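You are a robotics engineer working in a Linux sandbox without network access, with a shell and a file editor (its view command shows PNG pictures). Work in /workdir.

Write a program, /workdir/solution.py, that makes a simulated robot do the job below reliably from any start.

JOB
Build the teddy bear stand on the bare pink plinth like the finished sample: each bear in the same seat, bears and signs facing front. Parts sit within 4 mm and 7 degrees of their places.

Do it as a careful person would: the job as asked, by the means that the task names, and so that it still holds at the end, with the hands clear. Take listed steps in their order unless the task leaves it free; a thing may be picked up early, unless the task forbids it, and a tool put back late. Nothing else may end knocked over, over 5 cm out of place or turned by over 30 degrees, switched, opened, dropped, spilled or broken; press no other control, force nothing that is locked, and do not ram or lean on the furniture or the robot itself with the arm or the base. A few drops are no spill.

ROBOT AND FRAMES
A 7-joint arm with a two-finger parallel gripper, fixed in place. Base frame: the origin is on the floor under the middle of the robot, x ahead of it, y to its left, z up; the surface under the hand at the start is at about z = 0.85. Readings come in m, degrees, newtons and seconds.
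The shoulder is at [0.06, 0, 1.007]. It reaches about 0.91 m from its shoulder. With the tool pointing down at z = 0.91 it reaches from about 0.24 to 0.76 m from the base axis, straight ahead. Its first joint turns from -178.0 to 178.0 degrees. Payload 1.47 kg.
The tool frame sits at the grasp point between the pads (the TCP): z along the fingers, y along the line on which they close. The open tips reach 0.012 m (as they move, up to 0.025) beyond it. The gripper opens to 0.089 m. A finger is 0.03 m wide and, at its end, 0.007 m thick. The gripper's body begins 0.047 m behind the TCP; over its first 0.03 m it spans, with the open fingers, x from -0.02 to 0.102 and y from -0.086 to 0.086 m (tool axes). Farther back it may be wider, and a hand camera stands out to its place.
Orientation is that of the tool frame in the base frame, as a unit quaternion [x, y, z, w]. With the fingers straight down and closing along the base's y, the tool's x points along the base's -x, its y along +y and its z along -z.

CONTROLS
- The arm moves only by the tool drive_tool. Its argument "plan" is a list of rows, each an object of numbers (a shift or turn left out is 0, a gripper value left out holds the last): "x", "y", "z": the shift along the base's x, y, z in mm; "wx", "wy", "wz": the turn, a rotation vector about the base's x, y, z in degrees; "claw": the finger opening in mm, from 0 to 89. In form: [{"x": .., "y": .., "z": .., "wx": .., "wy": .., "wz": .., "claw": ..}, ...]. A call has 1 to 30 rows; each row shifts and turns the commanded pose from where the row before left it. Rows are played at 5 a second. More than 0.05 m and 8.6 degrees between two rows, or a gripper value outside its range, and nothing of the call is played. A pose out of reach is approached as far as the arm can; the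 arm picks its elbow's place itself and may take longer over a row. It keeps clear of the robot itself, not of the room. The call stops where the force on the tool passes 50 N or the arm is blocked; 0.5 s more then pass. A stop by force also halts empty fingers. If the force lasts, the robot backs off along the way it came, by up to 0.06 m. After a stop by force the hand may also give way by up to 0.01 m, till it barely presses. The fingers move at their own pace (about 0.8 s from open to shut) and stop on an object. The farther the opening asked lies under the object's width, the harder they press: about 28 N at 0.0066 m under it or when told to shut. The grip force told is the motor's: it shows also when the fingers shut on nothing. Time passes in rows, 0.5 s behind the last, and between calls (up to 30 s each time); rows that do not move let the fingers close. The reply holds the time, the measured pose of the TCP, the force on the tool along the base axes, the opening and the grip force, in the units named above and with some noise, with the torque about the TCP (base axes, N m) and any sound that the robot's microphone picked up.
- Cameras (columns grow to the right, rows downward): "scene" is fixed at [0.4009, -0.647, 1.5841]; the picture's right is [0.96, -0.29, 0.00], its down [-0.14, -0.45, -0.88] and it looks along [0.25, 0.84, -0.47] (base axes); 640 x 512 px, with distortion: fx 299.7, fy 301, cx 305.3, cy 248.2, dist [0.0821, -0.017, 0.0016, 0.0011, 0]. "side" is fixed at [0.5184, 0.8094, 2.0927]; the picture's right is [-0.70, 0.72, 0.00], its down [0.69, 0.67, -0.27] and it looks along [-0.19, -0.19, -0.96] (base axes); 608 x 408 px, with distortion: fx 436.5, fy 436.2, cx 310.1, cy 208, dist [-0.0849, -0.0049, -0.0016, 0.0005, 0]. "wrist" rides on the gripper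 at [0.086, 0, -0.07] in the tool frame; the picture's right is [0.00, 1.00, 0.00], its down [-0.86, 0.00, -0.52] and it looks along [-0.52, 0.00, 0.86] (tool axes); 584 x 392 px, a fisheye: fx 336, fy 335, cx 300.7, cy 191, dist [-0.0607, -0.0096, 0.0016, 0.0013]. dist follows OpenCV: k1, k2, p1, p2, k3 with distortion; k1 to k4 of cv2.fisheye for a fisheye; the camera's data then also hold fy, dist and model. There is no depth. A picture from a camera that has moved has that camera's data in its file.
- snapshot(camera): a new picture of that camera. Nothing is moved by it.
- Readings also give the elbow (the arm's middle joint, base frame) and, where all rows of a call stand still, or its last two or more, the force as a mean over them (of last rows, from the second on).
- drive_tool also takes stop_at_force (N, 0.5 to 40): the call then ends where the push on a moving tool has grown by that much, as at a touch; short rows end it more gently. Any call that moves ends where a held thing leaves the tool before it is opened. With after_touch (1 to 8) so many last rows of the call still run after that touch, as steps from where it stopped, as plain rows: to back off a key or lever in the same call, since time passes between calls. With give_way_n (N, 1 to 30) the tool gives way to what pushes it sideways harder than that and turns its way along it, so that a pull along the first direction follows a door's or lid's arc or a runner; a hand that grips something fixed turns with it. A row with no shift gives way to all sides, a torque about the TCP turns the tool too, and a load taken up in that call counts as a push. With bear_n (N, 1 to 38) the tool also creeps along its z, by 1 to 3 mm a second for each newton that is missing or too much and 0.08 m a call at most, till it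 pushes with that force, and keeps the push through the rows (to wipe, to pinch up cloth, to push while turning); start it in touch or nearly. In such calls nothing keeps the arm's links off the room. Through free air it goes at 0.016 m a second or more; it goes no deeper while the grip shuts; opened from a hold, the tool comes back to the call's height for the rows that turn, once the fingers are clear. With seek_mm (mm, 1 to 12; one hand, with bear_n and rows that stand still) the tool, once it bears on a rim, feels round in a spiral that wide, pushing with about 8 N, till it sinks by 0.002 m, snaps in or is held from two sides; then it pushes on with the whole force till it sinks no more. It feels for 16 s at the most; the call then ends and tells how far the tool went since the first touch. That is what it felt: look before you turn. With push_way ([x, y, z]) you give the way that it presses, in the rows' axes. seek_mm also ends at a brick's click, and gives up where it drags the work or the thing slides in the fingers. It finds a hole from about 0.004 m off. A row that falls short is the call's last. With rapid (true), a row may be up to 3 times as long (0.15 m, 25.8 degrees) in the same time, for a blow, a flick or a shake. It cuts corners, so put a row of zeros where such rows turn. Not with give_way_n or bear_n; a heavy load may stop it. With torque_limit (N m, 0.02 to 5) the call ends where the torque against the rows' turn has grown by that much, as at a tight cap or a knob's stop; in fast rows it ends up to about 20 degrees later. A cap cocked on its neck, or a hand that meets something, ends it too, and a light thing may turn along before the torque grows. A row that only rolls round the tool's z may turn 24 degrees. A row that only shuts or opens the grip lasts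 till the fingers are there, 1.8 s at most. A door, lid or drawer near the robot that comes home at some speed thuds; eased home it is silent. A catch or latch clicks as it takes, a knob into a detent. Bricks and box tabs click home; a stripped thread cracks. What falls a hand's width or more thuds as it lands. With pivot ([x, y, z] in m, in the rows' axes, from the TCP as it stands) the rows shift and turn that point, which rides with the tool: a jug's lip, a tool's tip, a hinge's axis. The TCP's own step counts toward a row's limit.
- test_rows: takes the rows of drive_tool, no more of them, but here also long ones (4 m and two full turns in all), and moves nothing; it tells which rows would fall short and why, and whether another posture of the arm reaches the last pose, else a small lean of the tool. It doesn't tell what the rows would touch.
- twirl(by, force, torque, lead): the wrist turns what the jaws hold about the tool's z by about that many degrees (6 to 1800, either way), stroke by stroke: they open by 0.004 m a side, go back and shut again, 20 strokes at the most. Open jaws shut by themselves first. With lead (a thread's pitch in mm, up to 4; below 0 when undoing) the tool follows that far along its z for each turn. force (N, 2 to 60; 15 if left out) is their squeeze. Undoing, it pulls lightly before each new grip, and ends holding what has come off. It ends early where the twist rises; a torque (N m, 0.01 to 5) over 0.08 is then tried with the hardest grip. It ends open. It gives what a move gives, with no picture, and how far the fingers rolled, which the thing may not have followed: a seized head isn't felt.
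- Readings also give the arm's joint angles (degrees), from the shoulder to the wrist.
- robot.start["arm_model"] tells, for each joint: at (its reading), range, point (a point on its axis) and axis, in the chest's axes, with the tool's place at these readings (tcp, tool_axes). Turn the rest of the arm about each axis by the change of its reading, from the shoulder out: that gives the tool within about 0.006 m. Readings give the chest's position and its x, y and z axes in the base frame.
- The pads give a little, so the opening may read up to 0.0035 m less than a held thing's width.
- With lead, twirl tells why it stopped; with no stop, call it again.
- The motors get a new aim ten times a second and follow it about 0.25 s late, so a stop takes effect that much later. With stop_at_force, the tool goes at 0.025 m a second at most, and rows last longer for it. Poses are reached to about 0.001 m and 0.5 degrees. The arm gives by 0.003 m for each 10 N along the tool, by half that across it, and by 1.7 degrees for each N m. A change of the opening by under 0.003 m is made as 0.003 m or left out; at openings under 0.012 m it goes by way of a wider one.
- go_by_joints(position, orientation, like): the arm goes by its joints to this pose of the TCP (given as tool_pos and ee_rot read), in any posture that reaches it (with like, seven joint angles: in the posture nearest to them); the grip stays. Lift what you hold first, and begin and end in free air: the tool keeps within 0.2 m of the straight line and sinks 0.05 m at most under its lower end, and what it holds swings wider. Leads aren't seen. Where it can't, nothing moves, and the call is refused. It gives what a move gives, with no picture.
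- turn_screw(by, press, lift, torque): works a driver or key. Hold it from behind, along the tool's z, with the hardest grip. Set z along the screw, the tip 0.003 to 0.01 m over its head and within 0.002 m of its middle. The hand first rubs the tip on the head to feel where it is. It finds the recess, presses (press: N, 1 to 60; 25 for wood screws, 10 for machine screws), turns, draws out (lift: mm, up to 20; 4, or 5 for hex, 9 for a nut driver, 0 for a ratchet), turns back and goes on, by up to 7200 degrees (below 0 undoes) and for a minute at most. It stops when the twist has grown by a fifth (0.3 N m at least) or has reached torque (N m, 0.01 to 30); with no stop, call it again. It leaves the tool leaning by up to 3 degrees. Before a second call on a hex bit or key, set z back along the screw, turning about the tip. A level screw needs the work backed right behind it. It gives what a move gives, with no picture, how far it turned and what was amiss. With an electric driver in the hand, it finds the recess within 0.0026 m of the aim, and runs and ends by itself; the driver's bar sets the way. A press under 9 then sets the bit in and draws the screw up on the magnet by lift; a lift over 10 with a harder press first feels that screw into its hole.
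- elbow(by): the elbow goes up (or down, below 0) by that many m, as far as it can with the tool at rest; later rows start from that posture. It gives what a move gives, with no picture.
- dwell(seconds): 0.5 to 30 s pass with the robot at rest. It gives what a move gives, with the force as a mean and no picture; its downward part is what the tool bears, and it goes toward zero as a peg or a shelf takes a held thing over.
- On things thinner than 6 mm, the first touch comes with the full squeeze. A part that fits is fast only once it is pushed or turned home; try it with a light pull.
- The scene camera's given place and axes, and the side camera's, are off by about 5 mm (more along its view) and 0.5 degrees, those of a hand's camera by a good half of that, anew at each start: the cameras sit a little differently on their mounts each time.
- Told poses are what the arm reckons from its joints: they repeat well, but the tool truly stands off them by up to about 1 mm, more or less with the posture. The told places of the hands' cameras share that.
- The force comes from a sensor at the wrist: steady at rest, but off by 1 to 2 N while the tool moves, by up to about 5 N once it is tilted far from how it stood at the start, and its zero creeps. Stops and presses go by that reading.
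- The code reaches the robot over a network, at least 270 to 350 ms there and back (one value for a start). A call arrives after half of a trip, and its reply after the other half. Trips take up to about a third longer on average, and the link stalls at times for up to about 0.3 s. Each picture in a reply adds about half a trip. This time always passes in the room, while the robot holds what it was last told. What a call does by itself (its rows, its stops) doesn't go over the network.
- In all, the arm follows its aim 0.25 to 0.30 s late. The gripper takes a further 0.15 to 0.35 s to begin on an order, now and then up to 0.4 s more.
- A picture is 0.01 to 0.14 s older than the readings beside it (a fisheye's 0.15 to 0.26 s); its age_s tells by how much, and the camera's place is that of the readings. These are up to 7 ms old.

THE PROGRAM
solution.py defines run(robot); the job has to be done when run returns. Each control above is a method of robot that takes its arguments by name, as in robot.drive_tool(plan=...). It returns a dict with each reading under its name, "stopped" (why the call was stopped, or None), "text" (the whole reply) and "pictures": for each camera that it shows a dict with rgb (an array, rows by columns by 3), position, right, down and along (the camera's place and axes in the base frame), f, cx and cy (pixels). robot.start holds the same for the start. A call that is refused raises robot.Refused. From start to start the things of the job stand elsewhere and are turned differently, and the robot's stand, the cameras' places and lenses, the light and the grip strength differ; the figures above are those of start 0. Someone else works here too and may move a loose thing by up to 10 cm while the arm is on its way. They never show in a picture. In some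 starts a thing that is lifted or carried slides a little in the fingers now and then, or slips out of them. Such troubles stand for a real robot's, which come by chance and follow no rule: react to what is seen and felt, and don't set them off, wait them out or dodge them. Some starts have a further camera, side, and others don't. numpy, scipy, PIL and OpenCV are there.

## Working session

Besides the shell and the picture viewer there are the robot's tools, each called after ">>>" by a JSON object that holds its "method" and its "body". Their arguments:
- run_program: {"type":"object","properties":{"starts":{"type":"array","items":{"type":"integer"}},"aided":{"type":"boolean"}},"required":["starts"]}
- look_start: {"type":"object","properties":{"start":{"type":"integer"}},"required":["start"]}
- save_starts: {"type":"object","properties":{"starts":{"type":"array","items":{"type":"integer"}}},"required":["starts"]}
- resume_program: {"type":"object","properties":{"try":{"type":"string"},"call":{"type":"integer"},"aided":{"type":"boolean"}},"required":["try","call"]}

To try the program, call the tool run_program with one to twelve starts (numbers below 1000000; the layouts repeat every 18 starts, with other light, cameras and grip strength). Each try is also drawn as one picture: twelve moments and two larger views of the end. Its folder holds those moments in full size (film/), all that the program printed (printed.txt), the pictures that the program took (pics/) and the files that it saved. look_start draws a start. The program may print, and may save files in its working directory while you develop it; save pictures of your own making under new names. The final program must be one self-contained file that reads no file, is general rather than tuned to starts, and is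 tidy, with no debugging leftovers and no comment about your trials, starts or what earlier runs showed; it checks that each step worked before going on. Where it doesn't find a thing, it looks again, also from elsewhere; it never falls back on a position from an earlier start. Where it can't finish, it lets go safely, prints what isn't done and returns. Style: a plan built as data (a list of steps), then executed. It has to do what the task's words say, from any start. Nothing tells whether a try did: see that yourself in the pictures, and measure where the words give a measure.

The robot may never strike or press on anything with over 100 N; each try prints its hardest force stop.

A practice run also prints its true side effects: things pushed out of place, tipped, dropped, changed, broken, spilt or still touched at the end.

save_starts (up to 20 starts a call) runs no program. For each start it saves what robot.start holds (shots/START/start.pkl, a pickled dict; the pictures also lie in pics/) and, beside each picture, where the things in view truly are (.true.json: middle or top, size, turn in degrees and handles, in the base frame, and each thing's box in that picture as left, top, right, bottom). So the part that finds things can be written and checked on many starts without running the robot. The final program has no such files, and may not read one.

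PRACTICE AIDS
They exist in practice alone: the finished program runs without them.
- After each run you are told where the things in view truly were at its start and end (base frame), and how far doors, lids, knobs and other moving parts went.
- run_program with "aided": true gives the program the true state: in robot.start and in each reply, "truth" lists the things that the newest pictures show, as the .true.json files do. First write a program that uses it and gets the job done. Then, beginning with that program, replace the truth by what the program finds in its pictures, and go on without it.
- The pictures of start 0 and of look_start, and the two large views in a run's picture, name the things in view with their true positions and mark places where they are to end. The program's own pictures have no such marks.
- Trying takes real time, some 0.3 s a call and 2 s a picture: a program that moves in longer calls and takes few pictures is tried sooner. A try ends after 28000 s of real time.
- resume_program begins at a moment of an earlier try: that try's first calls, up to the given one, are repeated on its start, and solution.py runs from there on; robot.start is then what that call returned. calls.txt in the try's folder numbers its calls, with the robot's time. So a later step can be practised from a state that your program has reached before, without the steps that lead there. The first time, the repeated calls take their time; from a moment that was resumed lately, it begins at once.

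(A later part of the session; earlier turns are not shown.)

View /tmp/m.png

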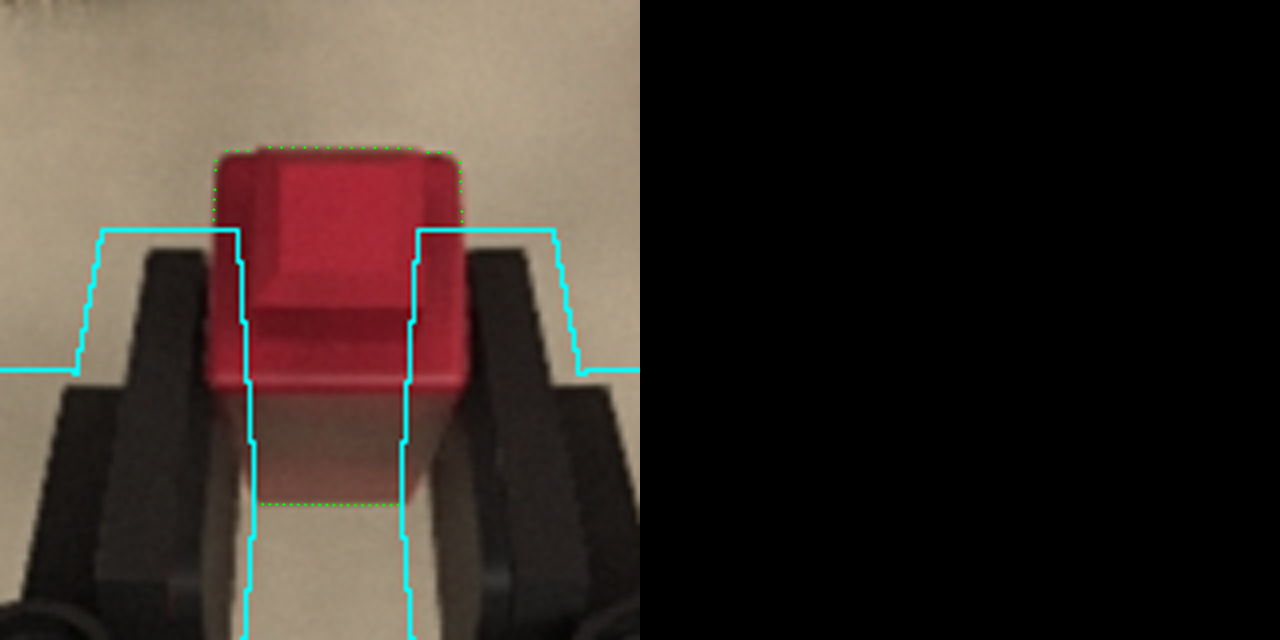

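```bash
cd /workdir && wc -l src/*.py && cat src/a_geometry.py src/b_models.py
```

```text
   202 src/a_geometry.py
   233 src/b_models.py
   277 src/c_vision.py
   272 src/d_scene.py
   232 src/e_motion.py
   688 src/f_builder.py
    60 src/y_debug.py
  1964 total
"""Builds the teddy bear stand on the bare plinth, after the finished sample.

Things are found in the wrist camera's pictures by fitting their shapes. The job is a list of
steps, each a part and its place on the plinth; every step is looked at before the next begins.
"""
import collections
import contextlib
import copy
import functools
import itertools
from dataclasses import dataclass, field

import cv2
import numpy as np
from scipy import ndimage
from scipy.optimize import linear_sum_assignment
from scipy.spatial import ConvexHull, cKDTree
from scipy.spatial.transform import Rotation

MM = 0.001
DEG = np.pi / 180
UP = np.array([0.0, 0.0, 1.0])
TABLE = 0.85


# ---------------------------------------------------------------- poses

def rot(vector):
    return cv2.Rodrigues(np.asarray(vector, float))[0]


def rotvec(matrix):
    return Rotation.from_matrix(matrix).as_rotvec()


def euler(x=0, y=0, z=0):
    """Turns about the fixed x, y and z axes, in that order, in degrees."""
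    return rot([0, 0, z * DEG]) @ rot([0, y * DEG, 0]) @ rot([x * DEG, 0, 0])


def frame(axes=np.eye(3), origin=(0, 0, 0)):
    pose = np.eye(4)
    pose[:3, :3], pose[:3, 3] = axes, origin
    return pose


def spot(x=0, y=0, z=0, yaw=0):
    """An upright pose from millimetres and degrees."""
    return frame(euler(z=yaw), np.array([x, y, z]) * MM)


def inv(pose):
    return frame(pose[:3, :3].T, -pose[:3, :3].T @ pose[:3, 3])


def trued(pose):
    """The pose with its axes made square again."""
    return frame(rot(rotvec(pose[:3, :3])), pose[:3, 3])


def twist(six):
    return frame(rot(six[3:]), six[:3])


def shifted(pose, by):
    return frame(pose[:3, :3], pose[:3, 3] + by)


def pivoted(pose, point, turn):
    return frame(rot(turn) @ pose[:3, :3], point + rot(turn) @ (pose[:3, 3] - point))


def apply(pose, points):
    return points @ pose[:3, :3].T + pose[:3, 3]


def gap(a, b):
    """Distance (m) and angle (degrees) between two poses."""
    cosine = (np.trace(a[:3, :3].T @ b[:3, :3]) - 1) / 2
    return np.linalg.norm(a[:3, 3] - b[:3, 3]), np.arccos(np.clip(cosine, -1, 1)) / DEG


def unit(vectors):
    return vectors / (np.linalg.norm(vectors, axis=-1, keepdims=True) + 1e-12)


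def lattice(*axes):
    return np.stack(np.meshgrid(*axes, indexing='ij'), -1).reshape(-1, len(axes))


# ---------------------------------------------------------------- shapes

class Shape:
    """A union of painted boxes and ellipsoids. Pieces without paint only hide others."""

    def __init__(self, oval, paint, centre, half, axes):
        self.oval, self.paint, self.centre, self.half, self.axes = oval, paint, centre, half, axes

    def __add__(self, other):
        return Shape(*(np.concatenate(pair) for pair in zip(vars(self).values(), vars(other).values())))

    def at(self, pose):
        """The shape at this pose. A stick shows its true white only where it lies and has the light on it."""
        paint = np.where(self.paint == 'stick', 'white', self.paint) if abs(pose[2, 2]) < 0.5 else self.paint
        return Shape(self.oval, paint, apply(pose, self.centre), self.half, pose[:3, :3] @ self.axes)

    def part(self, index):
        return Shape(*(values[[index]] for values in vars(self).values()))

    def blank(self):
        return Shape(self.oval, np.full(len(self.oval), ''), self.centre, self.half, self.axes)

    def paired(self):
        """This shape and its mirror image in x."""
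        flip = np.diag([-1.0, 1, 1])
        return self + Shape(self.oval, self.paint, self.centre @ flip, self.half, flip @ self.axes @ flip)

    def corners(self):
        """The eight corners of the box round each piece."""
        signs = lattice([-1, 1], [-1, 1], [-1, 1])
        return self.centre[:, None] + (signs * self.half[:, None]) @ self.axes.transpose(0, 2, 1)

    def cast(self, eye, rays):
        """For each ray, the piece that it meets first (-1: none) and after how many of its lengths."""
        first, depth = np.full(len(rays), -1), np.full(len(rays), np.inf)
        ways, offsets = unit(rays), self.centre - eye
        aside = (offsets ** 2).sum(1)[:, None] - (offsets @ ways.T) ** 2
        near = aside < (self.half ** 2).sum(1)[:, None]
        for i in np.flatnonzero(near.any(1)):
            scale, k = self.axes[i] / self.half[i], np.flatnonzero(near[i])
            o, d = -offsets[i] @ scale, rays[k] @ scale + 1e-12
            if self.oval[i]:
                a, b = (d * d).sum(1), d @ o
                root = b * b - a * (o @ o - 1)
                t, hit = (-b - np.sqrt(np.abs(root))) / a, root > 0
            else:
                t = ((-np.sign(d) - o) / d).max(1)
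                hit = t < ((np.sign(d) - o) / d).min(1)
            hit &= (t > 0) & (t < depth[k])
            first[k[hit]], depth[k[hit]] = i, t[hit]
        return first, depth

    def outline(self, eye, step):
        """Points on each painted piece's outline as seen from the eye, their tangents and pieces."""
        points, tangents, pieces = [], [], []
        for i in np.flatnonzero(self.paint != ''):
            span = self.axes[i] * self.half[i]
            o = (eye - self.centre[i]) @ self.axes[i] / self.half[i]
            if self.oval[i]:
                count = max(8, int(2 * np.pi * np.sort(self.half[i])[1:].mean() / step))
                angle = np.arange(count)[:, None] * 2 * np.pi / count
                a, b = np.linalg.svd(o[None])[2][1:]
                ring = np.sqrt(max(0, 1 - 1 / (o @ o))) * (np.cos(angle) * a + np.sin(angle) * b)
                lines = [(o / (o @ o) + ring, np.cos(angle) * b - np.sin(angle) * a)]
            else:
                lines = []
                for k, a, b in itertools.product(range(3), (-1, 1), (-1, 1)):
                    count = int(2 * self.half[i, k] / step)
                    if count > 1 and (o[k - 1] * a > 1) != (o[k - 2] * b > 1):
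                        line = np.zeros((count, 3))
                        line[:, k] = np.linspace(-1, 1, count + 2)[1:-1]
                        line[:, k - 1], line[:, k - 2] = a, b
                        lines.append((line, np.tile(np.eye(3)[k], (count, 1))))
            for line, along in lines:
                points.append(self.centre[i] + line @ span.T)
                tangents.append(along @ span.T)
                pieces.append(np.full(len(line), i))
        return np.vstack(points), np.vstack(tangents), np.concatenate(pieces)

    def skin(self, step=4 * MM):
        """Points spread over the surface."""
        points = []
        for oval, centre, half, axes in zip(self.oval, self.centre, self.half, self.axes):
            cube = lattice(*(np.linspace(-1, 1, int(2 * h / step) + 2) for h in half))
            cube = cube[np.abs(cube).max(1) == 1]
            points.append(centre + ((unit(cube) if oval else cube) * half) @ axes.T)
        points = np.vstack(points)
        return points[np.unique(np.round(points / step * 1.5), axis=0, return_index=True)[1]]

    def distance(self, points):
        """How far each point is from the boxes round the pieces; below zero inside."""
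        out = np.abs(self.axes.transpose(0, 2, 1) @ (points.T - self.centre[..., None])) - self.half[..., None]
        return (np.sqrt((np.maximum(out, 0) ** 2).sum(1)) + np.minimum(out.max(1), 0)).min(0)


def joined(shapes):
    return functools.reduce(Shape.__add__, shapes)


def piece(oval, paint, centre, half, angles):
    return Shape(np.array([oval]), np.array([paint]), np.array([centre]) * MM, np.array([half]) * MM,
                 euler(*angles)[None])


def box(paint, centre, half, angles=()):
    return piece(False, paint, centre, half, angles)


def ball(paint, centre, half, angles=()):
    return piece(True, paint, centre, half, angles)


# ---------------------------------------------------------------- the hand, in the tool frame

PALM = (box('', (4, 0, -62), (25, 51, 15)) + box('', (-5, 0, -114), (47, 50, 37)) + box('', (0, 0, -220), (44, 44, 70))
        + box('', (93, 0, -82), (21, 16, 20)) + box('', (60, 0, -110), (30, 6, 24)))
PAD = 15 * MM  # from a pad's middle to its sides and to its tip


def fingertip(opening):
    """How far the finger tips reach beyond the TCP."""
    return np.sqrt(0.055 ** 2 - (opening / 2 - 0.009) ** 2) - 0.0299


def fingers(opening):
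    inner, tip = opening / 2 / MM, fingertip(opening) / MM
    return joined(box('', (0, side * (inner + thick / 2), tip - (a + b) / 2), (wide / 2, thick / 2, (b - a) / 2))
                  for a, b, wide, thick in ((0, 20, 31, 8), (20, 44, 33, 15), (44, 58, 34, 28), (58, 100, 18, 43))
                  for side in (-1, 1))


def hand_axes(side, lean):
    """The hand pointing down, its camera towards that heading and its fingers leaning that way."""
    return euler(180, -lean, side)


# ---------------------------------------------------------------- the kit
# Millimetres, from the middle of each thing's foot; its front is towards -y.

@dataclass(eq=False)
class Grip:
    pose: np.ndarray  # of the TCP, in the part's frame
    width: float
    cost: float


QUARTERS, LEANS = (0, 90, 180, 270), range(-48, 65, 8)
HOVER = 0.015  # how far a part is lifted clear of what bore it


def grips(shape, ways, lie=np.eye(4), sound=lambda points: True):
    """Grips from (pads' middle, camera's side, lean, cost), each centred on what lies between the pads."""
    skin, found = apply(lie, shape.skin(2 * MM)), []
    for middle, side, lean, cost in ways:
        pose = frame(hand_axes(side, lean), np.array(middle) * MM)
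        points = apply(inv(pose), skin)
        between = points[(np.abs(points[:, 0]) < PAD) & (points[:, 2] < PAD) & (points[:, 2] > -2 * PAD)]
        if len(between) and (width := np.ptp(between[:, 1])) < 0.076 and sound(between):
            pose = pose @ frame(origin=(0, between[:, 1].min() + width / 2, PAD - fingertip(width)))
            if PALM.distance(apply(inv(pose), skin)).min() > 4 * MM:
                found.append(Grip(inv(lie) @ pose, width, cost))
    return found


def opposed(points):
    """Whether the pads would meet these points opposite each other, and not with their rims on a slope."""
    x, y, z = points.T
    inner = y[(np.abs(x) < PAD - 4 * MM) & (z < PAD - 4 * MM)]
    across = points[y > y.max() - 1.5 * MM].mean(0) - points[y < y.min() + 1.5 * MM].mean(0)
    return len(inner) > 0 and np.ptp(inner) > np.ptp(y) - 3.5 * MM and unit(across)[1] > np.cos(22 * DEG)


def pad_height(lean):
    """The least height of the pads' middle over a level top, in mm."""
    return 2 + 15 * np.cos(lean * DEG) + 15.5 * abs(np.sin(lean * DEG))


@dataclass(eq=False)
class Kind:
    shape: Shape  # its first piece has its main paint
    bulk: Shape  # the boxes that others keep clear of
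    sides: int  # how many turns about z leave it the same
    patch: tuple  # height and size of the patch of main paint that gives it away
    foot: float = 0  # its height over the table as it is laid out
    sunk: float = 0  # how far it goes into or over what bears it
    grips: list = field(default_factory=list)
    holds: tuple = ()  # the heights at which it can be taken when it has fallen over
    lettered: bool = False

    @property
    def lift(self):
        return (self.sunk + HOVER) * UP

    def skin(self):
        return self.shape.skin() if self.holds else self.bulk.skin(max(4 * MM, self.bulk.half[:, 2].max() / 6))

    def middle(self):
        return self.skin.mean(0)

    def rests(self):
        """The poses in which it can lie on a level top, with its middle over the origin."""
        faces = ConvexHull(self.skin).equations
        ups, heights = -faces[:, :3], -faces @ np.r_[self.middle, 1]
        stable = (ups @ ups.T * heights - heights[:, None]).max(0) < 0.1 * MM
        rests = []
        for i in sorted(np.flatnonzero(stable & (heights < np.where(ups[:, 2] > 0.9, 0.07, 0.03))), key=heights.item):
            if all(alike[2, :3] @ ups[i] < np.cos(25 * DEG) for rest in rests for alike in self.alike(rest)):
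                turn = Rotation.align_vectors([UP], [ups[i]])[0].as_matrix()
                rests.append(frame(turn, heights[i] * UP - turn @ self.middle))
        return rests

    def rest_like(self, pose):
        """The way of lying that is nearest to how it is tilted at this pose."""
        return max((lie for rest in self.rests for lie in self.alike(rest)), key=lambda lie: lie[2, :3] @ pose[2, :3])

    def alike(self, pose, sides=None):
        """The poses that leave it the same as this one."""
        return [pose @ spot(yaw=angle) for angle in range(0, 360, 360 // (sides or self.sides))]

    def ways_at(self, pose, heights, sides, leans, spares):
        """Ways to take it as it lies: at these of its heights, from these sides, this far over the lowest grip."""
        floor, heading = apply(pose, self.skin)[:, 2].min() / MM, np.arctan2(pose[1, 2], pose[0, 2]) / DEG
        points = [apply(pose, height * MM * UP) / MM for height in heights]
        return dict.fromkeys(((x, y, max(z, floor + pad_height(lean) + spare)), heading + side, lean, rank / 2 + spare / 8)
                             for rank, (x, y, z) in enumerate(points) for side in sides for lean in leans for spare in spares)

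    def grips_at(self, pose):
        """Its grips at this pose. If it has fallen over they go across it, as it lies and as it would lie flat."""
        if upright(pose) or not self.holds:
            return self.grips
        flat = self.rest_like(pose)
        return [grip for lie in [pose] + [flat] * int(flat[2, :3] @ pose[2, :3] < np.cos(6 * DEG))
                for grip in grips(self.shape, self.ways_at(lie, self.holds, (0, 180), LEANS, (0, 3)), lie)]

    def makeshifts(self, pose):
        """Further grips, from any side, that will do to get it out of a corner where it has fallen."""
        heights = sorted(np.arange(12, self.skin[:, 2].max() / MM - 10, 12.5), key=lambda h: abs(h * MM - self.middle[2]))
        return grips(self.shape, self.ways_at(pose, heights, range(0, 360, 30), (-24, 0, 24, 48), (0, 8)), pose, opposed)


def upright(pose):
    return pose[2, 2] > np.cos(35 * DEG)


def hole(paint, x, y, z, width):
    return box(paint, (x, y, z), (width / 2, width / 2, 0.03))


def dot(paint, x, y, z, radius):
    return ball(paint, (x, y, z + 0.02), (radius, radius, 0.1))


def rod(paint, bottom, top, width):
    return box(paint, (0, 0, (bottom + top) / 2), (width / 2, width / 2, (top - bottom) / 2))


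def slab(paint, length, width, height):
    """A flat block, known by its top alone."""
    return (box(paint, (0, 0, height - 0.05), (length / 2, width / 2, 0.05))
            + box('', (0, 0, height / 2 - 0.05), (length / 2, width / 2, height / 2 - 0.05)))


def post(height, foot):
    shape = (rod('red', 0.5, height - 11.5, 19.8) + rod('red', height - 12, height - 1.8, 12)
             + rod('red', height - 8, height, 8.4))
    bulk = rod('', 0, height - 11, 20) + rod('', height - 11, height, 12)
    ways = [((0, 0, height - down), side, lean, cost)
            for down, cost in ((25, 0), (13, 0.6)) for side in QUARTERS for lean in LEANS]
    return Kind(shape, bulk, 4, (height / 2 * MM, 8 * MM), foot * MM, 18 * MM, grips(bulk, ways),
                (height - 28, height / 2, 25))


def step(length, marks, sides, offsets):
    shape = slab('white', length, 58, 12) + marks
    ways = [((x, 0, pad_height(lean)), side, lean, abs(x) / 40)
            for x in offsets for side in range(0, 360, 360 // sides) for lean in LEANS]
    return Kind(shape, shape.part(1), sides, (12 * MM, (12 + length / 9) * MM), 0, 11 * MM, grips(shape.part(1), ways))


def sign(plate, width, top):
    stick = rod('stick', 0.4, 116, 11.8)
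    bulk = stick + box('', (0, 0, (top + 108) / 2), (width / 2, 2, (top - 108) / 2))
    ways = [((0, 0, top - 21), side, lean, max(lean, 0) / 30) for side in (0, 180) for lean in LEANS]
    return Kind(plate + stick, bulk, 1, (140 * MM, 10 * MM), 6 * MM, 18 * MM, grips(bulk, ways), (85, 65), lettered=True)


def bear(fur, heart):
    shape = (ball(fur, (0, 3.3, 51.8), (19.4, 15.7, 16.2), (-6,)) + ball(fur, (0, -10.6, 49), (7.1, 8, 4), (-21,))
             + ball(fur, (0, 6.8, 19.5), (20.3, 17, 19.5)) + ball(fur, (0, 9.5, 6.3), (20.1, 17.3, 4))
             + (ball(fur, (14.2, 4.8, 65.3), (7.1, 4.9, 7.7))
                + ball(fur, (19.7, -2.7, 29.1), (7, 14.2, 7.6), (15, 9, -6))
                + ball(fur, (14.6, -10.2, 6.3), (9, 16.1, 6.8), (0, 0, 19))
                + ball(fur, (19.2, -21.5, 9.3), (8.5, 6.6, 10), (-14, 0, 18))
                + ball(heart, (3.1, -14.4, 27.5), (8.3, 6.1, 13.6), (0, 50))
                + ball('dark', (7.3, -11, 57.4), (1.9, 1.7, 1.9))).paired())
    bulk = box('', (0, 0, 19), (27, 27, 19)) + box('', (0, 1, 55), (21, 18, 18))
    ways = [((0, 4, 60), side, lean, 0 if side % 180 == 90 else 0.8) for side in range(0, 360, 45) for lean in LEANS]
    return Kind(shape, bulk, 1, (40 * MM, 14 * MM), grips=grips(shape, ways), holds=(56,))


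def base(shape):
    return Kind(shape, shape.part(1), 1, (shape.centre[0, 2], 0.4 * shape.half[0, 0]))


PLINTH = base(slab('plinth', 270, 194, 26) + hole('socket', 0, 65.5, 26, 22) + dot('white', 0, -60, 26, 27)
              + (hole('socket', 85, 3.5, 26, 22) + hole('socket', 100, 71.5, 26, 14)
                 + dot('white', 80, -60, 26, 27)).paired())
HOLDER = base(slab('wood', 180, 96, 24) + hole('dark', 60, -28.6, 24, 22).paired())
SHORT_POST = post(74, 0)
FRAME = {
    'left post': (SHORT_POST, spot(-85, 3.5, 8)),
    'right post': (SHORT_POST, spot(85, 3.5, 8)),
    'long step': (step(210, (hole('hole', 85, 0, 12, 14) + dot('rose', 38, 0, 12, 25.8)).paired(), 2, (0, -25, 25)),
                  spot(0, 3.5, 71)),
    'tall post': (post(129, 6), spot(0, 65.5, 8)),
    'square step': (step(58, hole('hole', 0, 0, 12, 14), 4, (0,)), spot(0, 65.5, 126)),
}
SIGNS = {
    'sale sign': sign(box('lemon', (0, 0, 141), (27, 2, 33.5)), 54, 174),
    'heart sign': sign(ball('red', (0, 0, 133), (14, 1.5, 20)) + box('red', (0, 0, 146), (33.5, 2, 6))
                       + box('red', (0, 0, 133), (15, 2, 15), (0, 45))
                       + (ball('red', (18.1, 0, 143.7), (16.8, 1.5, 19.8), (0, 18.6))
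                          + ball('red', (12.1, 0, 128.1), (11.3, 1.5, 27.6), (0, 47.5))).paired(), 70, 161),
}
BEARS = {f'{fur} bear': bear(fur, heart) for fur, heart in (
    ('red', 'white'), ('yellow', 'brown'), ('purple', 'berry'), ('pink', 'berry'), ('white', 'red'), ('brown', 'berry'))}
SEATS = [spot(0, -59.4, 26), spot(-80, -59.4, 26), spot(80, -59.4, 26),
         spot(-38, 4.1, 83), spot(38, 4.1, 83), spot(0, 66.1, 138)]
SIGN_SOCKETS = [spot(100, 71.5, 8), spot(-100, 71.5, 8)]


def sample():
    """The finished stand, with bears of no colour and without its signs."""
    seated = BEARS['red bear'].shape.blank()
    shape = joined([PLINTH.shape] + [kind.shape.at(place) for kind, place in FRAME.values()] + [seated.at(s) for s in SEATS])
    bulk = box('', (0, 0, 50), (135, 97, 50)) + box('', (0, 35, 128), (135, 62, 28)) + box('', (0, 66, 184), (135, 30, 28))
    return Kind(shape, bulk, 1, PLINTH.patch)


SAMPLE = sample()
```

```bash
cd /workdir && cat src/c_vision.py
```

```text
# ---------------------------------------------------------------- seeing

# Colour relative to the table's, and the least and most of it that light and shade leave.
PALETTE = {
    'table': ((1, 1, 1), 0.55, 1.3), 'white': ((0.94, 0.96, 1.07), 0.6, 1.5),
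    'plinth': ((1.03, 0.5, 0.7), 0.5, 1.25), 'rose': ((1.21, 1.03, 1.22), 0.7, 1.2),
    'red': ((0.75, 0.26, 0.32), 0.5, 1.5), 'pink': ((0.9, 0.66, 0.82), 0.55, 1.35),
    'yellow': ((0.81, 0.72, 0.4), 0.55, 1.4), 'purple': ((0.55, 0.45, 0.78), 0.5, 1.5),
    'brown': ((0.55, 0.41, 0.33), 0.5, 1.4), 'lemon': ((1.1, 1.01, 0.18), 0.5, 1.3), 'stick': ((0.95, 0.92, 0.98), 0.5, 1.4),
    'berry': ((0.78, 0.39, 0.52), 0.5, 1.4),
    'wood': ((0.81, 0.69, 0.53), 0.65, 1.3), 'hole': ((0.42, 0.41, 0.41), 0.4, 1.6),
    'socket': ((0.36, 0.17, 0.23), 0.3, 1.6), 'dark': ((0.3, 0.26, 0.22), 0, 1.3),
    'floor': ((0.29, 0.31, 0.36), 0.2, 1.9),
}
EVEN = 0.3  # a fit to a paint that speaks neither for nor against it
RESTING = np.array([10 * MM, 10 * MM, 0.3 * MM, 0.1 * DEG, 0.1 * DEG, 20 * DEG])  # how far a pose may be off
LYING = np.array([10 * MM, 10 * MM, 1 * MM, 3 * DEG, 3 * DEG, 20 * DEG])
FREE = np.array([10 * MM] * 3 + [10 * DEG] * 3)


def tool_pose(reading):
    return frame(Rotation.from_quat(reading['ee_rot']).as_matrix(), reading['tool_pos'])


class Camera:
    """What all wrist pictures share: the lens, the colour cast and how the camera sits on its mount."""

    def __init__(self, picture):
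        self.focal = np.array([picture['f'], picture['fy']])
        self.middle = np.array([picture['cx'], picture['cy']])
        self.bend = np.r_[picture['dist'][3::-1], 1]
        self.mount = np.eye(4)
        self.seats, self.tints = [], []
        self.level = 170.0

    @staticmethod
    def told(picture):
        axes = np.array([picture['right'], picture['down'], picture['along']]).T
        return frame(Rotation.from_matrix(axes).as_matrix(), picture['position'])

    @property
    def seat(self):
        """The camera's told pose in the tool frame."""
        return twist(np.median(self.seats, axis=0))

    def project(self, points):
        off = np.hypot(points[..., 0], points[..., 1]) + 1e-12
        angle = np.minimum(np.arctan2(off, points[..., 2]), 1.6)
        return points[..., :2] * (angle * np.polyval(self.bend, angle ** 2) / off)[..., None] * self.focal + self.middle

    def white(self, rgb):
        """The table's colour in this picture. The first pictures that show much of it settle its tint."""
        pixels = rgb[::3, ::3].reshape(-1, 3) + 1.0
        light = pixels.mean(1)
        tint = pixels / light[:, None]
        pale = (tint.min(1) > 0.55 * tint.max(1)) & (light > max(60, np.median(light))) & (pixels.max(1) < 252)
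        if not self.tints or (len(self.tints) < 9 and pale.mean() > 0.25):
            self.tints.append(np.median(tint[pale] if pale.any() else tint, axis=0))
        cast = np.median(self.tints, axis=0)
        table = (np.abs(tint - cast).max(1) < 0.03) & (light > 60)
        if table.mean() > 0.03:
            self.level = np.percentile(light[table], 60)
        return (cast * self.level).astype(np.float32)


class View:
    """One wrist picture."""

    def __init__(self, camera, picture, reading):
        self.camera, self.rgb, self.told = camera, picture['rgb'], camera.told(picture)
        seat = inv(tool_pose(reading)) @ self.told
        camera.seats.append(np.r_[seat[:3, 3], rotvec(seat[:3, :3])])
        self.tool = self.told @ inv(camera.seat)
        self.white = camera.white(self.rgb)
        self.shade = 0.45 if self.tool[2, 3] < TABLE + 0.25 else 1  # what a hand this low leaves of the light
        self.maps = {}
        hidden = np.zeros(self.rgb.shape[:2], np.uint8)
        for corners in fingers(reading['opening']).at(self.tool).corners():
            cv2.fillConvexPoly(hidden, cv2.convexHull(self.project(corners).astype(np.int32)), 1)
        hidden[[0, -12]], hidden[-12:], hidden[:, [0, -1]] = 1, 1, 1
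        self.open = cv2.dilate(hidden, np.ones((11, 11), np.uint8)) == 0

    @property
    def pose(self):
        return self.told @ self.camera.mount

    @property
    def eye(self):
        return self.pose[:3, 3]

    def beside(self, other):
        """This picture as if it had been taken where the other was, which is true of what the hand holds."""
        view = copy.copy(self)
        view.told, view.tool = other.told, other.tool
        return view

    def project(self, points):
        return self.camera.project(apply(inv(self.pose), points))

    def pick(self, image, pixels):
        """The image's values at these pixels; its border stands for what lies outside."""
        rows, columns = image.shape[:2]
        return image[np.clip(pixels[..., 1] + 0.5, 0, rows - 1).astype(int),
                     np.clip(pixels[..., 0] + 0.5, 0, columns - 1).astype(int)]

    def shows(self, points):
        return self.pick(self.open, self.project(points))

    def like(self, paint):
        """For each pixel, from 0 to 1, how well it fits the paint."""
        if paint not in self.maps:
            colour, least, most = PALETTE[paint]
            colour = np.float32(colour)
            seen = cv2.GaussianBlur(self.rgb.astype(np.float32), (0, 0), 0.7)
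            sound = (seen < 250).astype(np.float32)
            seen /= self.white
            burnt = cv2.split((1 - sound) * seen / colour)
            amount = (sound * seen) @ colour / (sound @ colour ** 2 + 1e-6)
            amount = np.clip(np.max([amount, *burnt], axis=0), least * self.shade, most)
            miss = seen - np.minimum(amount[..., None] * colour, 255 / self.white)
            paler = np.float32(unit(1 - colour * colour.sum() / (colour @ colour)))
            gloss = (miss @ paler) ** 2
            far = ((miss * miss) @ np.ones(3, np.float32) - gloss) / 0.03 ** 2 + gloss / (0.025 + 0.22 * colour.std()) ** 2
            fit = 1 / (1 + (far / 2) ** 2)
            if paint == 'white':
                fit *= fit / (fit + self.like('table') / 2 + 1e-3)
            self.maps[paint] = np.where(self.open, fit, EVEN).astype(np.float16)
        return self.maps[paint]

    def contour(self, shape):
        """Visible outline points, their pixels and outward normals, pixels a metre outwards, and paints."""
        eye = self.eye
        pixel = np.linalg.norm(shape.centre[0] - eye) / self.camera.focal[0]
        points, tangents, pieces = shape.outline(eye, 2.2 * pixel)
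        out = np.cross(unit(tangents), unit(points - eye))
        spaced = np.diff(np.cumsum(np.linalg.norm(out, axis=1)).astype(int), prepend=0) > 0
        points, tangents, pieces, out = points[spaced], tangents[spaced], pieces[spaced], unit(out[spaced])
        out *= np.sign(((points - shape.centre[pieces]) * out).sum(1))[:, None]
        inner, _ = shape.cast(eye, points - 0.6 * pixel * out - eye)
        outer, depth = shape.cast(eye, points + 0.9 * pixel * out - eye)
        paints = np.r_[shape.paint, ['air']]
        pixels = self.project(points)
        keep = (inner == pieces) & (paints[outer] != paints[pieces]) & (depth > 0.98) & self.pick(self.open, pixels)
        points, pixels, out = points[keep], pixels[keep], out[keep]
        normals = unit(self.project(points + 1e-4 * unit(tangents[keep])) - pixels)[:, ::-1] * [1, -1]
        gain = ((self.project(points + 1e-4 * out) - pixels) * normals).sum(1) / 1e-4
        return points, pixels, normals * np.sign(gain)[:, None], out * np.abs(gain)[:, None], paints[pieces[keep]]

    def edges(self, pixels, normals, paints, reach):
        """How far along each normal the paint's edge lies, and how clear that edge is (0 to 1)."""
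        steps = np.arange(-reach - 2, reach + 2.1, 0.5)
        lines = (pixels[:, None] + steps[:, None] * normals[:, None]).astype(np.float32)
        side = np.float32(normals[:, None, ::-1] * [1, -1])
        image = self.rgb.astype(np.float32)
        tones = sum(cv2.remap(image, lines + k * side, None, cv2.INTER_LINEAR) for k in (-1, 0, 1)) / 3 / self.white
        slope = np.gradient(tones, axis=1) * 2
        sharp = np.linalg.norm(2 * slope - slope.mean(2, keepdims=True), axis=2)
        inside = np.zeros_like(sharp)
        for paint in set(paints):
            k = paints == paint
            inside[k] = self.pick(self.like(paint), lines[k] - 2 * normals[k, None])
        merit = np.sqrt(sharp) * (0.35 + inside) * np.exp(-0.5 * (steps / reach) ** 2) * self.pick(self.open, lines)
        merit[:, 1:-1] *= (sharp[:, 1:-1] >= sharp[:, :-2]) & (sharp[:, 1:-1] >= sharp[:, 2:])
        best, row = merit[:, 4:-4].argmax(1) + 4, np.arange(len(pixels))
        window = best[:, None] + np.arange(-4, 5)
        rise = np.gradient(tones ** 2.2, axis=1)
        weight = (rise[row[:, None], window] * rise[row, best][:, None]).sum(2)
        weight = np.maximum(weight - 0.25 * weight.max(1, keepdims=True), 0) + 1e-12
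        clear = np.clip(sharp[row, best] / 0.03 - 0.5, 0, 1) * (merit[row, best] > 0)
        return (weight * steps[window]).sum(1) / weight.sum(1), clear * np.clip(0.3 + 2 * inside[row, best], 0, 1)


def fit(shape, pose, views, slack=RESTING, about=None, hiding=None, reaches=(5, 4, 3, 2, 2), mount=False):
    """Moves the pose till the shape's outline lies on the pictures' edges, and with mount the camera too.

    slack tells how far the pose may be off, along and round the axes of the frame about (else the base's).
    Gives the pose and the share of the outline that lies on an edge.
    """
    about = frame(origin=pose[:3, 3]) if about is None else about
    camera, local, share = views[0].camera, inv(about) @ pose, 0
    slack = np.r_[slack, [4 * MM] * 3 + [0.5 * DEG] * 3 if mount else [1e-9] * 6]
    moved = np.zeros(12)
    for reach in reaches:
        placed = shape.at(about @ local)
        rows, misses, clears, weights, bounds = [], [], [], [], []
        for view in views:
            points, pixels, normals, gain, paints = view.contour(placed + hiding if hiding else placed)
            if len(points) < 5:
                continue
            miss, clear = view.edges(pixels, normals, paints, reach)
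            rows.append(np.hstack([sign * part @ axes[:3, :3] for sign, axes in ((1, about), (-1, view.pose))
                                   for part in (gain, np.cross(points - axes[:3, 3], gain))]))
            misses.append(miss)
            clears.append(clear)
            weights.append(clear * min(1, 40 / len(miss)))
            bounds.append(np.hypot(0.5, 0.4 * MM * np.linalg.norm(gain, axis=1)))
        if not rows:
            return pose, 0
        rows, misses, clears, weights, bounds = map(np.concatenate, (rows, misses, clears, weights, bounds))
        step = np.zeros(12)
        for _ in range(6):
            weight = weights / bounds ** 2 / (1 + ((misses - rows @ step) / np.maximum(bounds, reach / 2 - 0.5)) ** 2)
            step = np.linalg.solve(rows.T * weight @ rows + np.diag(slack ** -2),
                                   rows.T * weight @ misses - moved / slack ** 2)
        moved += step
        about = about @ twist(step[:6])
        camera.mount = camera.mount @ twist(step[6:])
        share = np.mean(clears * (np.abs(misses - rows @ step) < 1.3 * bounds))
    return trued(about @ local), share


def resemblance(shape, view, shifts, hiding=None):
    """How well the picture's colours fit the shape, from -1 to 1, at each of these shifts of it."""
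    corners = shape.corners().reshape(-1, 3)
    middle, size = (corners.min(0) + corners.max(0)) / 2, np.linalg.norm(np.ptp(corners, axis=0))
    across = np.linalg.svd((middle - view.eye)[None])[2][1:]
    line = np.linspace(-0.55, 0.55, 40) * size
    points = middle + lattice(line, line) @ across
    pieces, depth = shape.cast(view.eye, points - view.eye)
    solid = pieces >= 0
    main = solid & np.isin(shape.paint[pieces], (shape.paint[0], ''))
    ring = ndimage.binary_dilation(main.reshape(40, 40), iterations=2).ravel() & ~solid
    if hiding:
        solid &= depth < hiding.cast(view.eye, points - view.eye)[1] + 1e-3
    paints = np.where(solid, shape.paint[pieces], '')
    areas = [(paint, paints == paint, np.sqrt((paints == paint).sum())) for paint in set(paints) - {''}]
    total = sum(weight for _, _, weight in areas) + 1e-9
    pixels, moves = view.project(points), view.project(middle + shifts) - view.project(middle)
    score = np.zeros(len(shifts))
    for paint, area, weight in areas + [(shape.paint[0], ring, -0.6 * total)] * bool(ring.any()):
        fits = view.pick(view.like(paint), pixels[area] + moves[:, None])
        score += (fits.mean(1, dtype=np.float32) - EVEN) * weight / total
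    return score / 0.88


def match(shape, poses, views, shifts=np.zeros((1, 3)), hiding=None):
    """The best of these poses at the best of these shifts, and its resemblance."""
    scores = np.array([np.mean([resemblance(shape.at(pose), view, shifts, hiding) for view in views], 0) for pose in poses])
    i, j = np.unravel_index(scores.argmax(), scores.shape)
    return shifted(poses[i], shifts[j]), scores[i, j]


def slides(radius, count=6):
    line = np.linspace(-radius, radius, 2 * count + 1)
    return lattice(line, line, [0])


def turns(pose, angles):
    return [frame(euler(z=angle) @ pose[:3, :3], pose[:3, 3]) for angle in angles]


def chart(paint, points, views):
    """For each point, how well the pictures that show it agree on this paint there."""
    votes, voters = np.zeros(len(points)), np.zeros(len(points))
    for view in views:
        near = np.flatnonzero(np.abs(points - view.eye).max(1) < 0.7)
        pixels = view.project(points[near])
        seen = view.pick(view.open, pixels)
        votes[near] += view.pick(view.like(paint), pixels) * seen
        voters[near] += seen
    return votes / (voters + 0.5)


def blobs(paint, height, size, views):
    """Places over the table with a patch of this paint, about this size, at this height; the clearest first."""
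    cell = max(4 * MM, size / 4)
    line = (np.arange(4 * int(0.55 / cell)) + 0.5) * cell - 1.1
    ground = lattice(line[1::4], line[1::4], [TABLE])
    coarse = (chart('table', ground, views) + chart('plinth', ground, views) / 2).reshape(len(line) // 4, -1)
    top = np.kron(ndimage.gaussian_filter(coarse, (0.03 + size) / cell / 4), np.ones((4, 4)))
    points, patch = lattice(line, line, [height]), np.zeros_like(top)
    patch[top > 0.02] = chart(paint, points[top.ravel() > 0.02], views)
    score = ndimage.gaussian_filter(patch, size / cell) - ndimage.gaussian_filter(patch, 2.5 * size / cell)
    peaks = np.flatnonzero((score == ndimage.maximum_filter(score, int(3 * size / cell))) & (score > 0.02) & (top > 0.1))
    return points[peaks[np.argsort(-score.ravel()[peaks])]]
```

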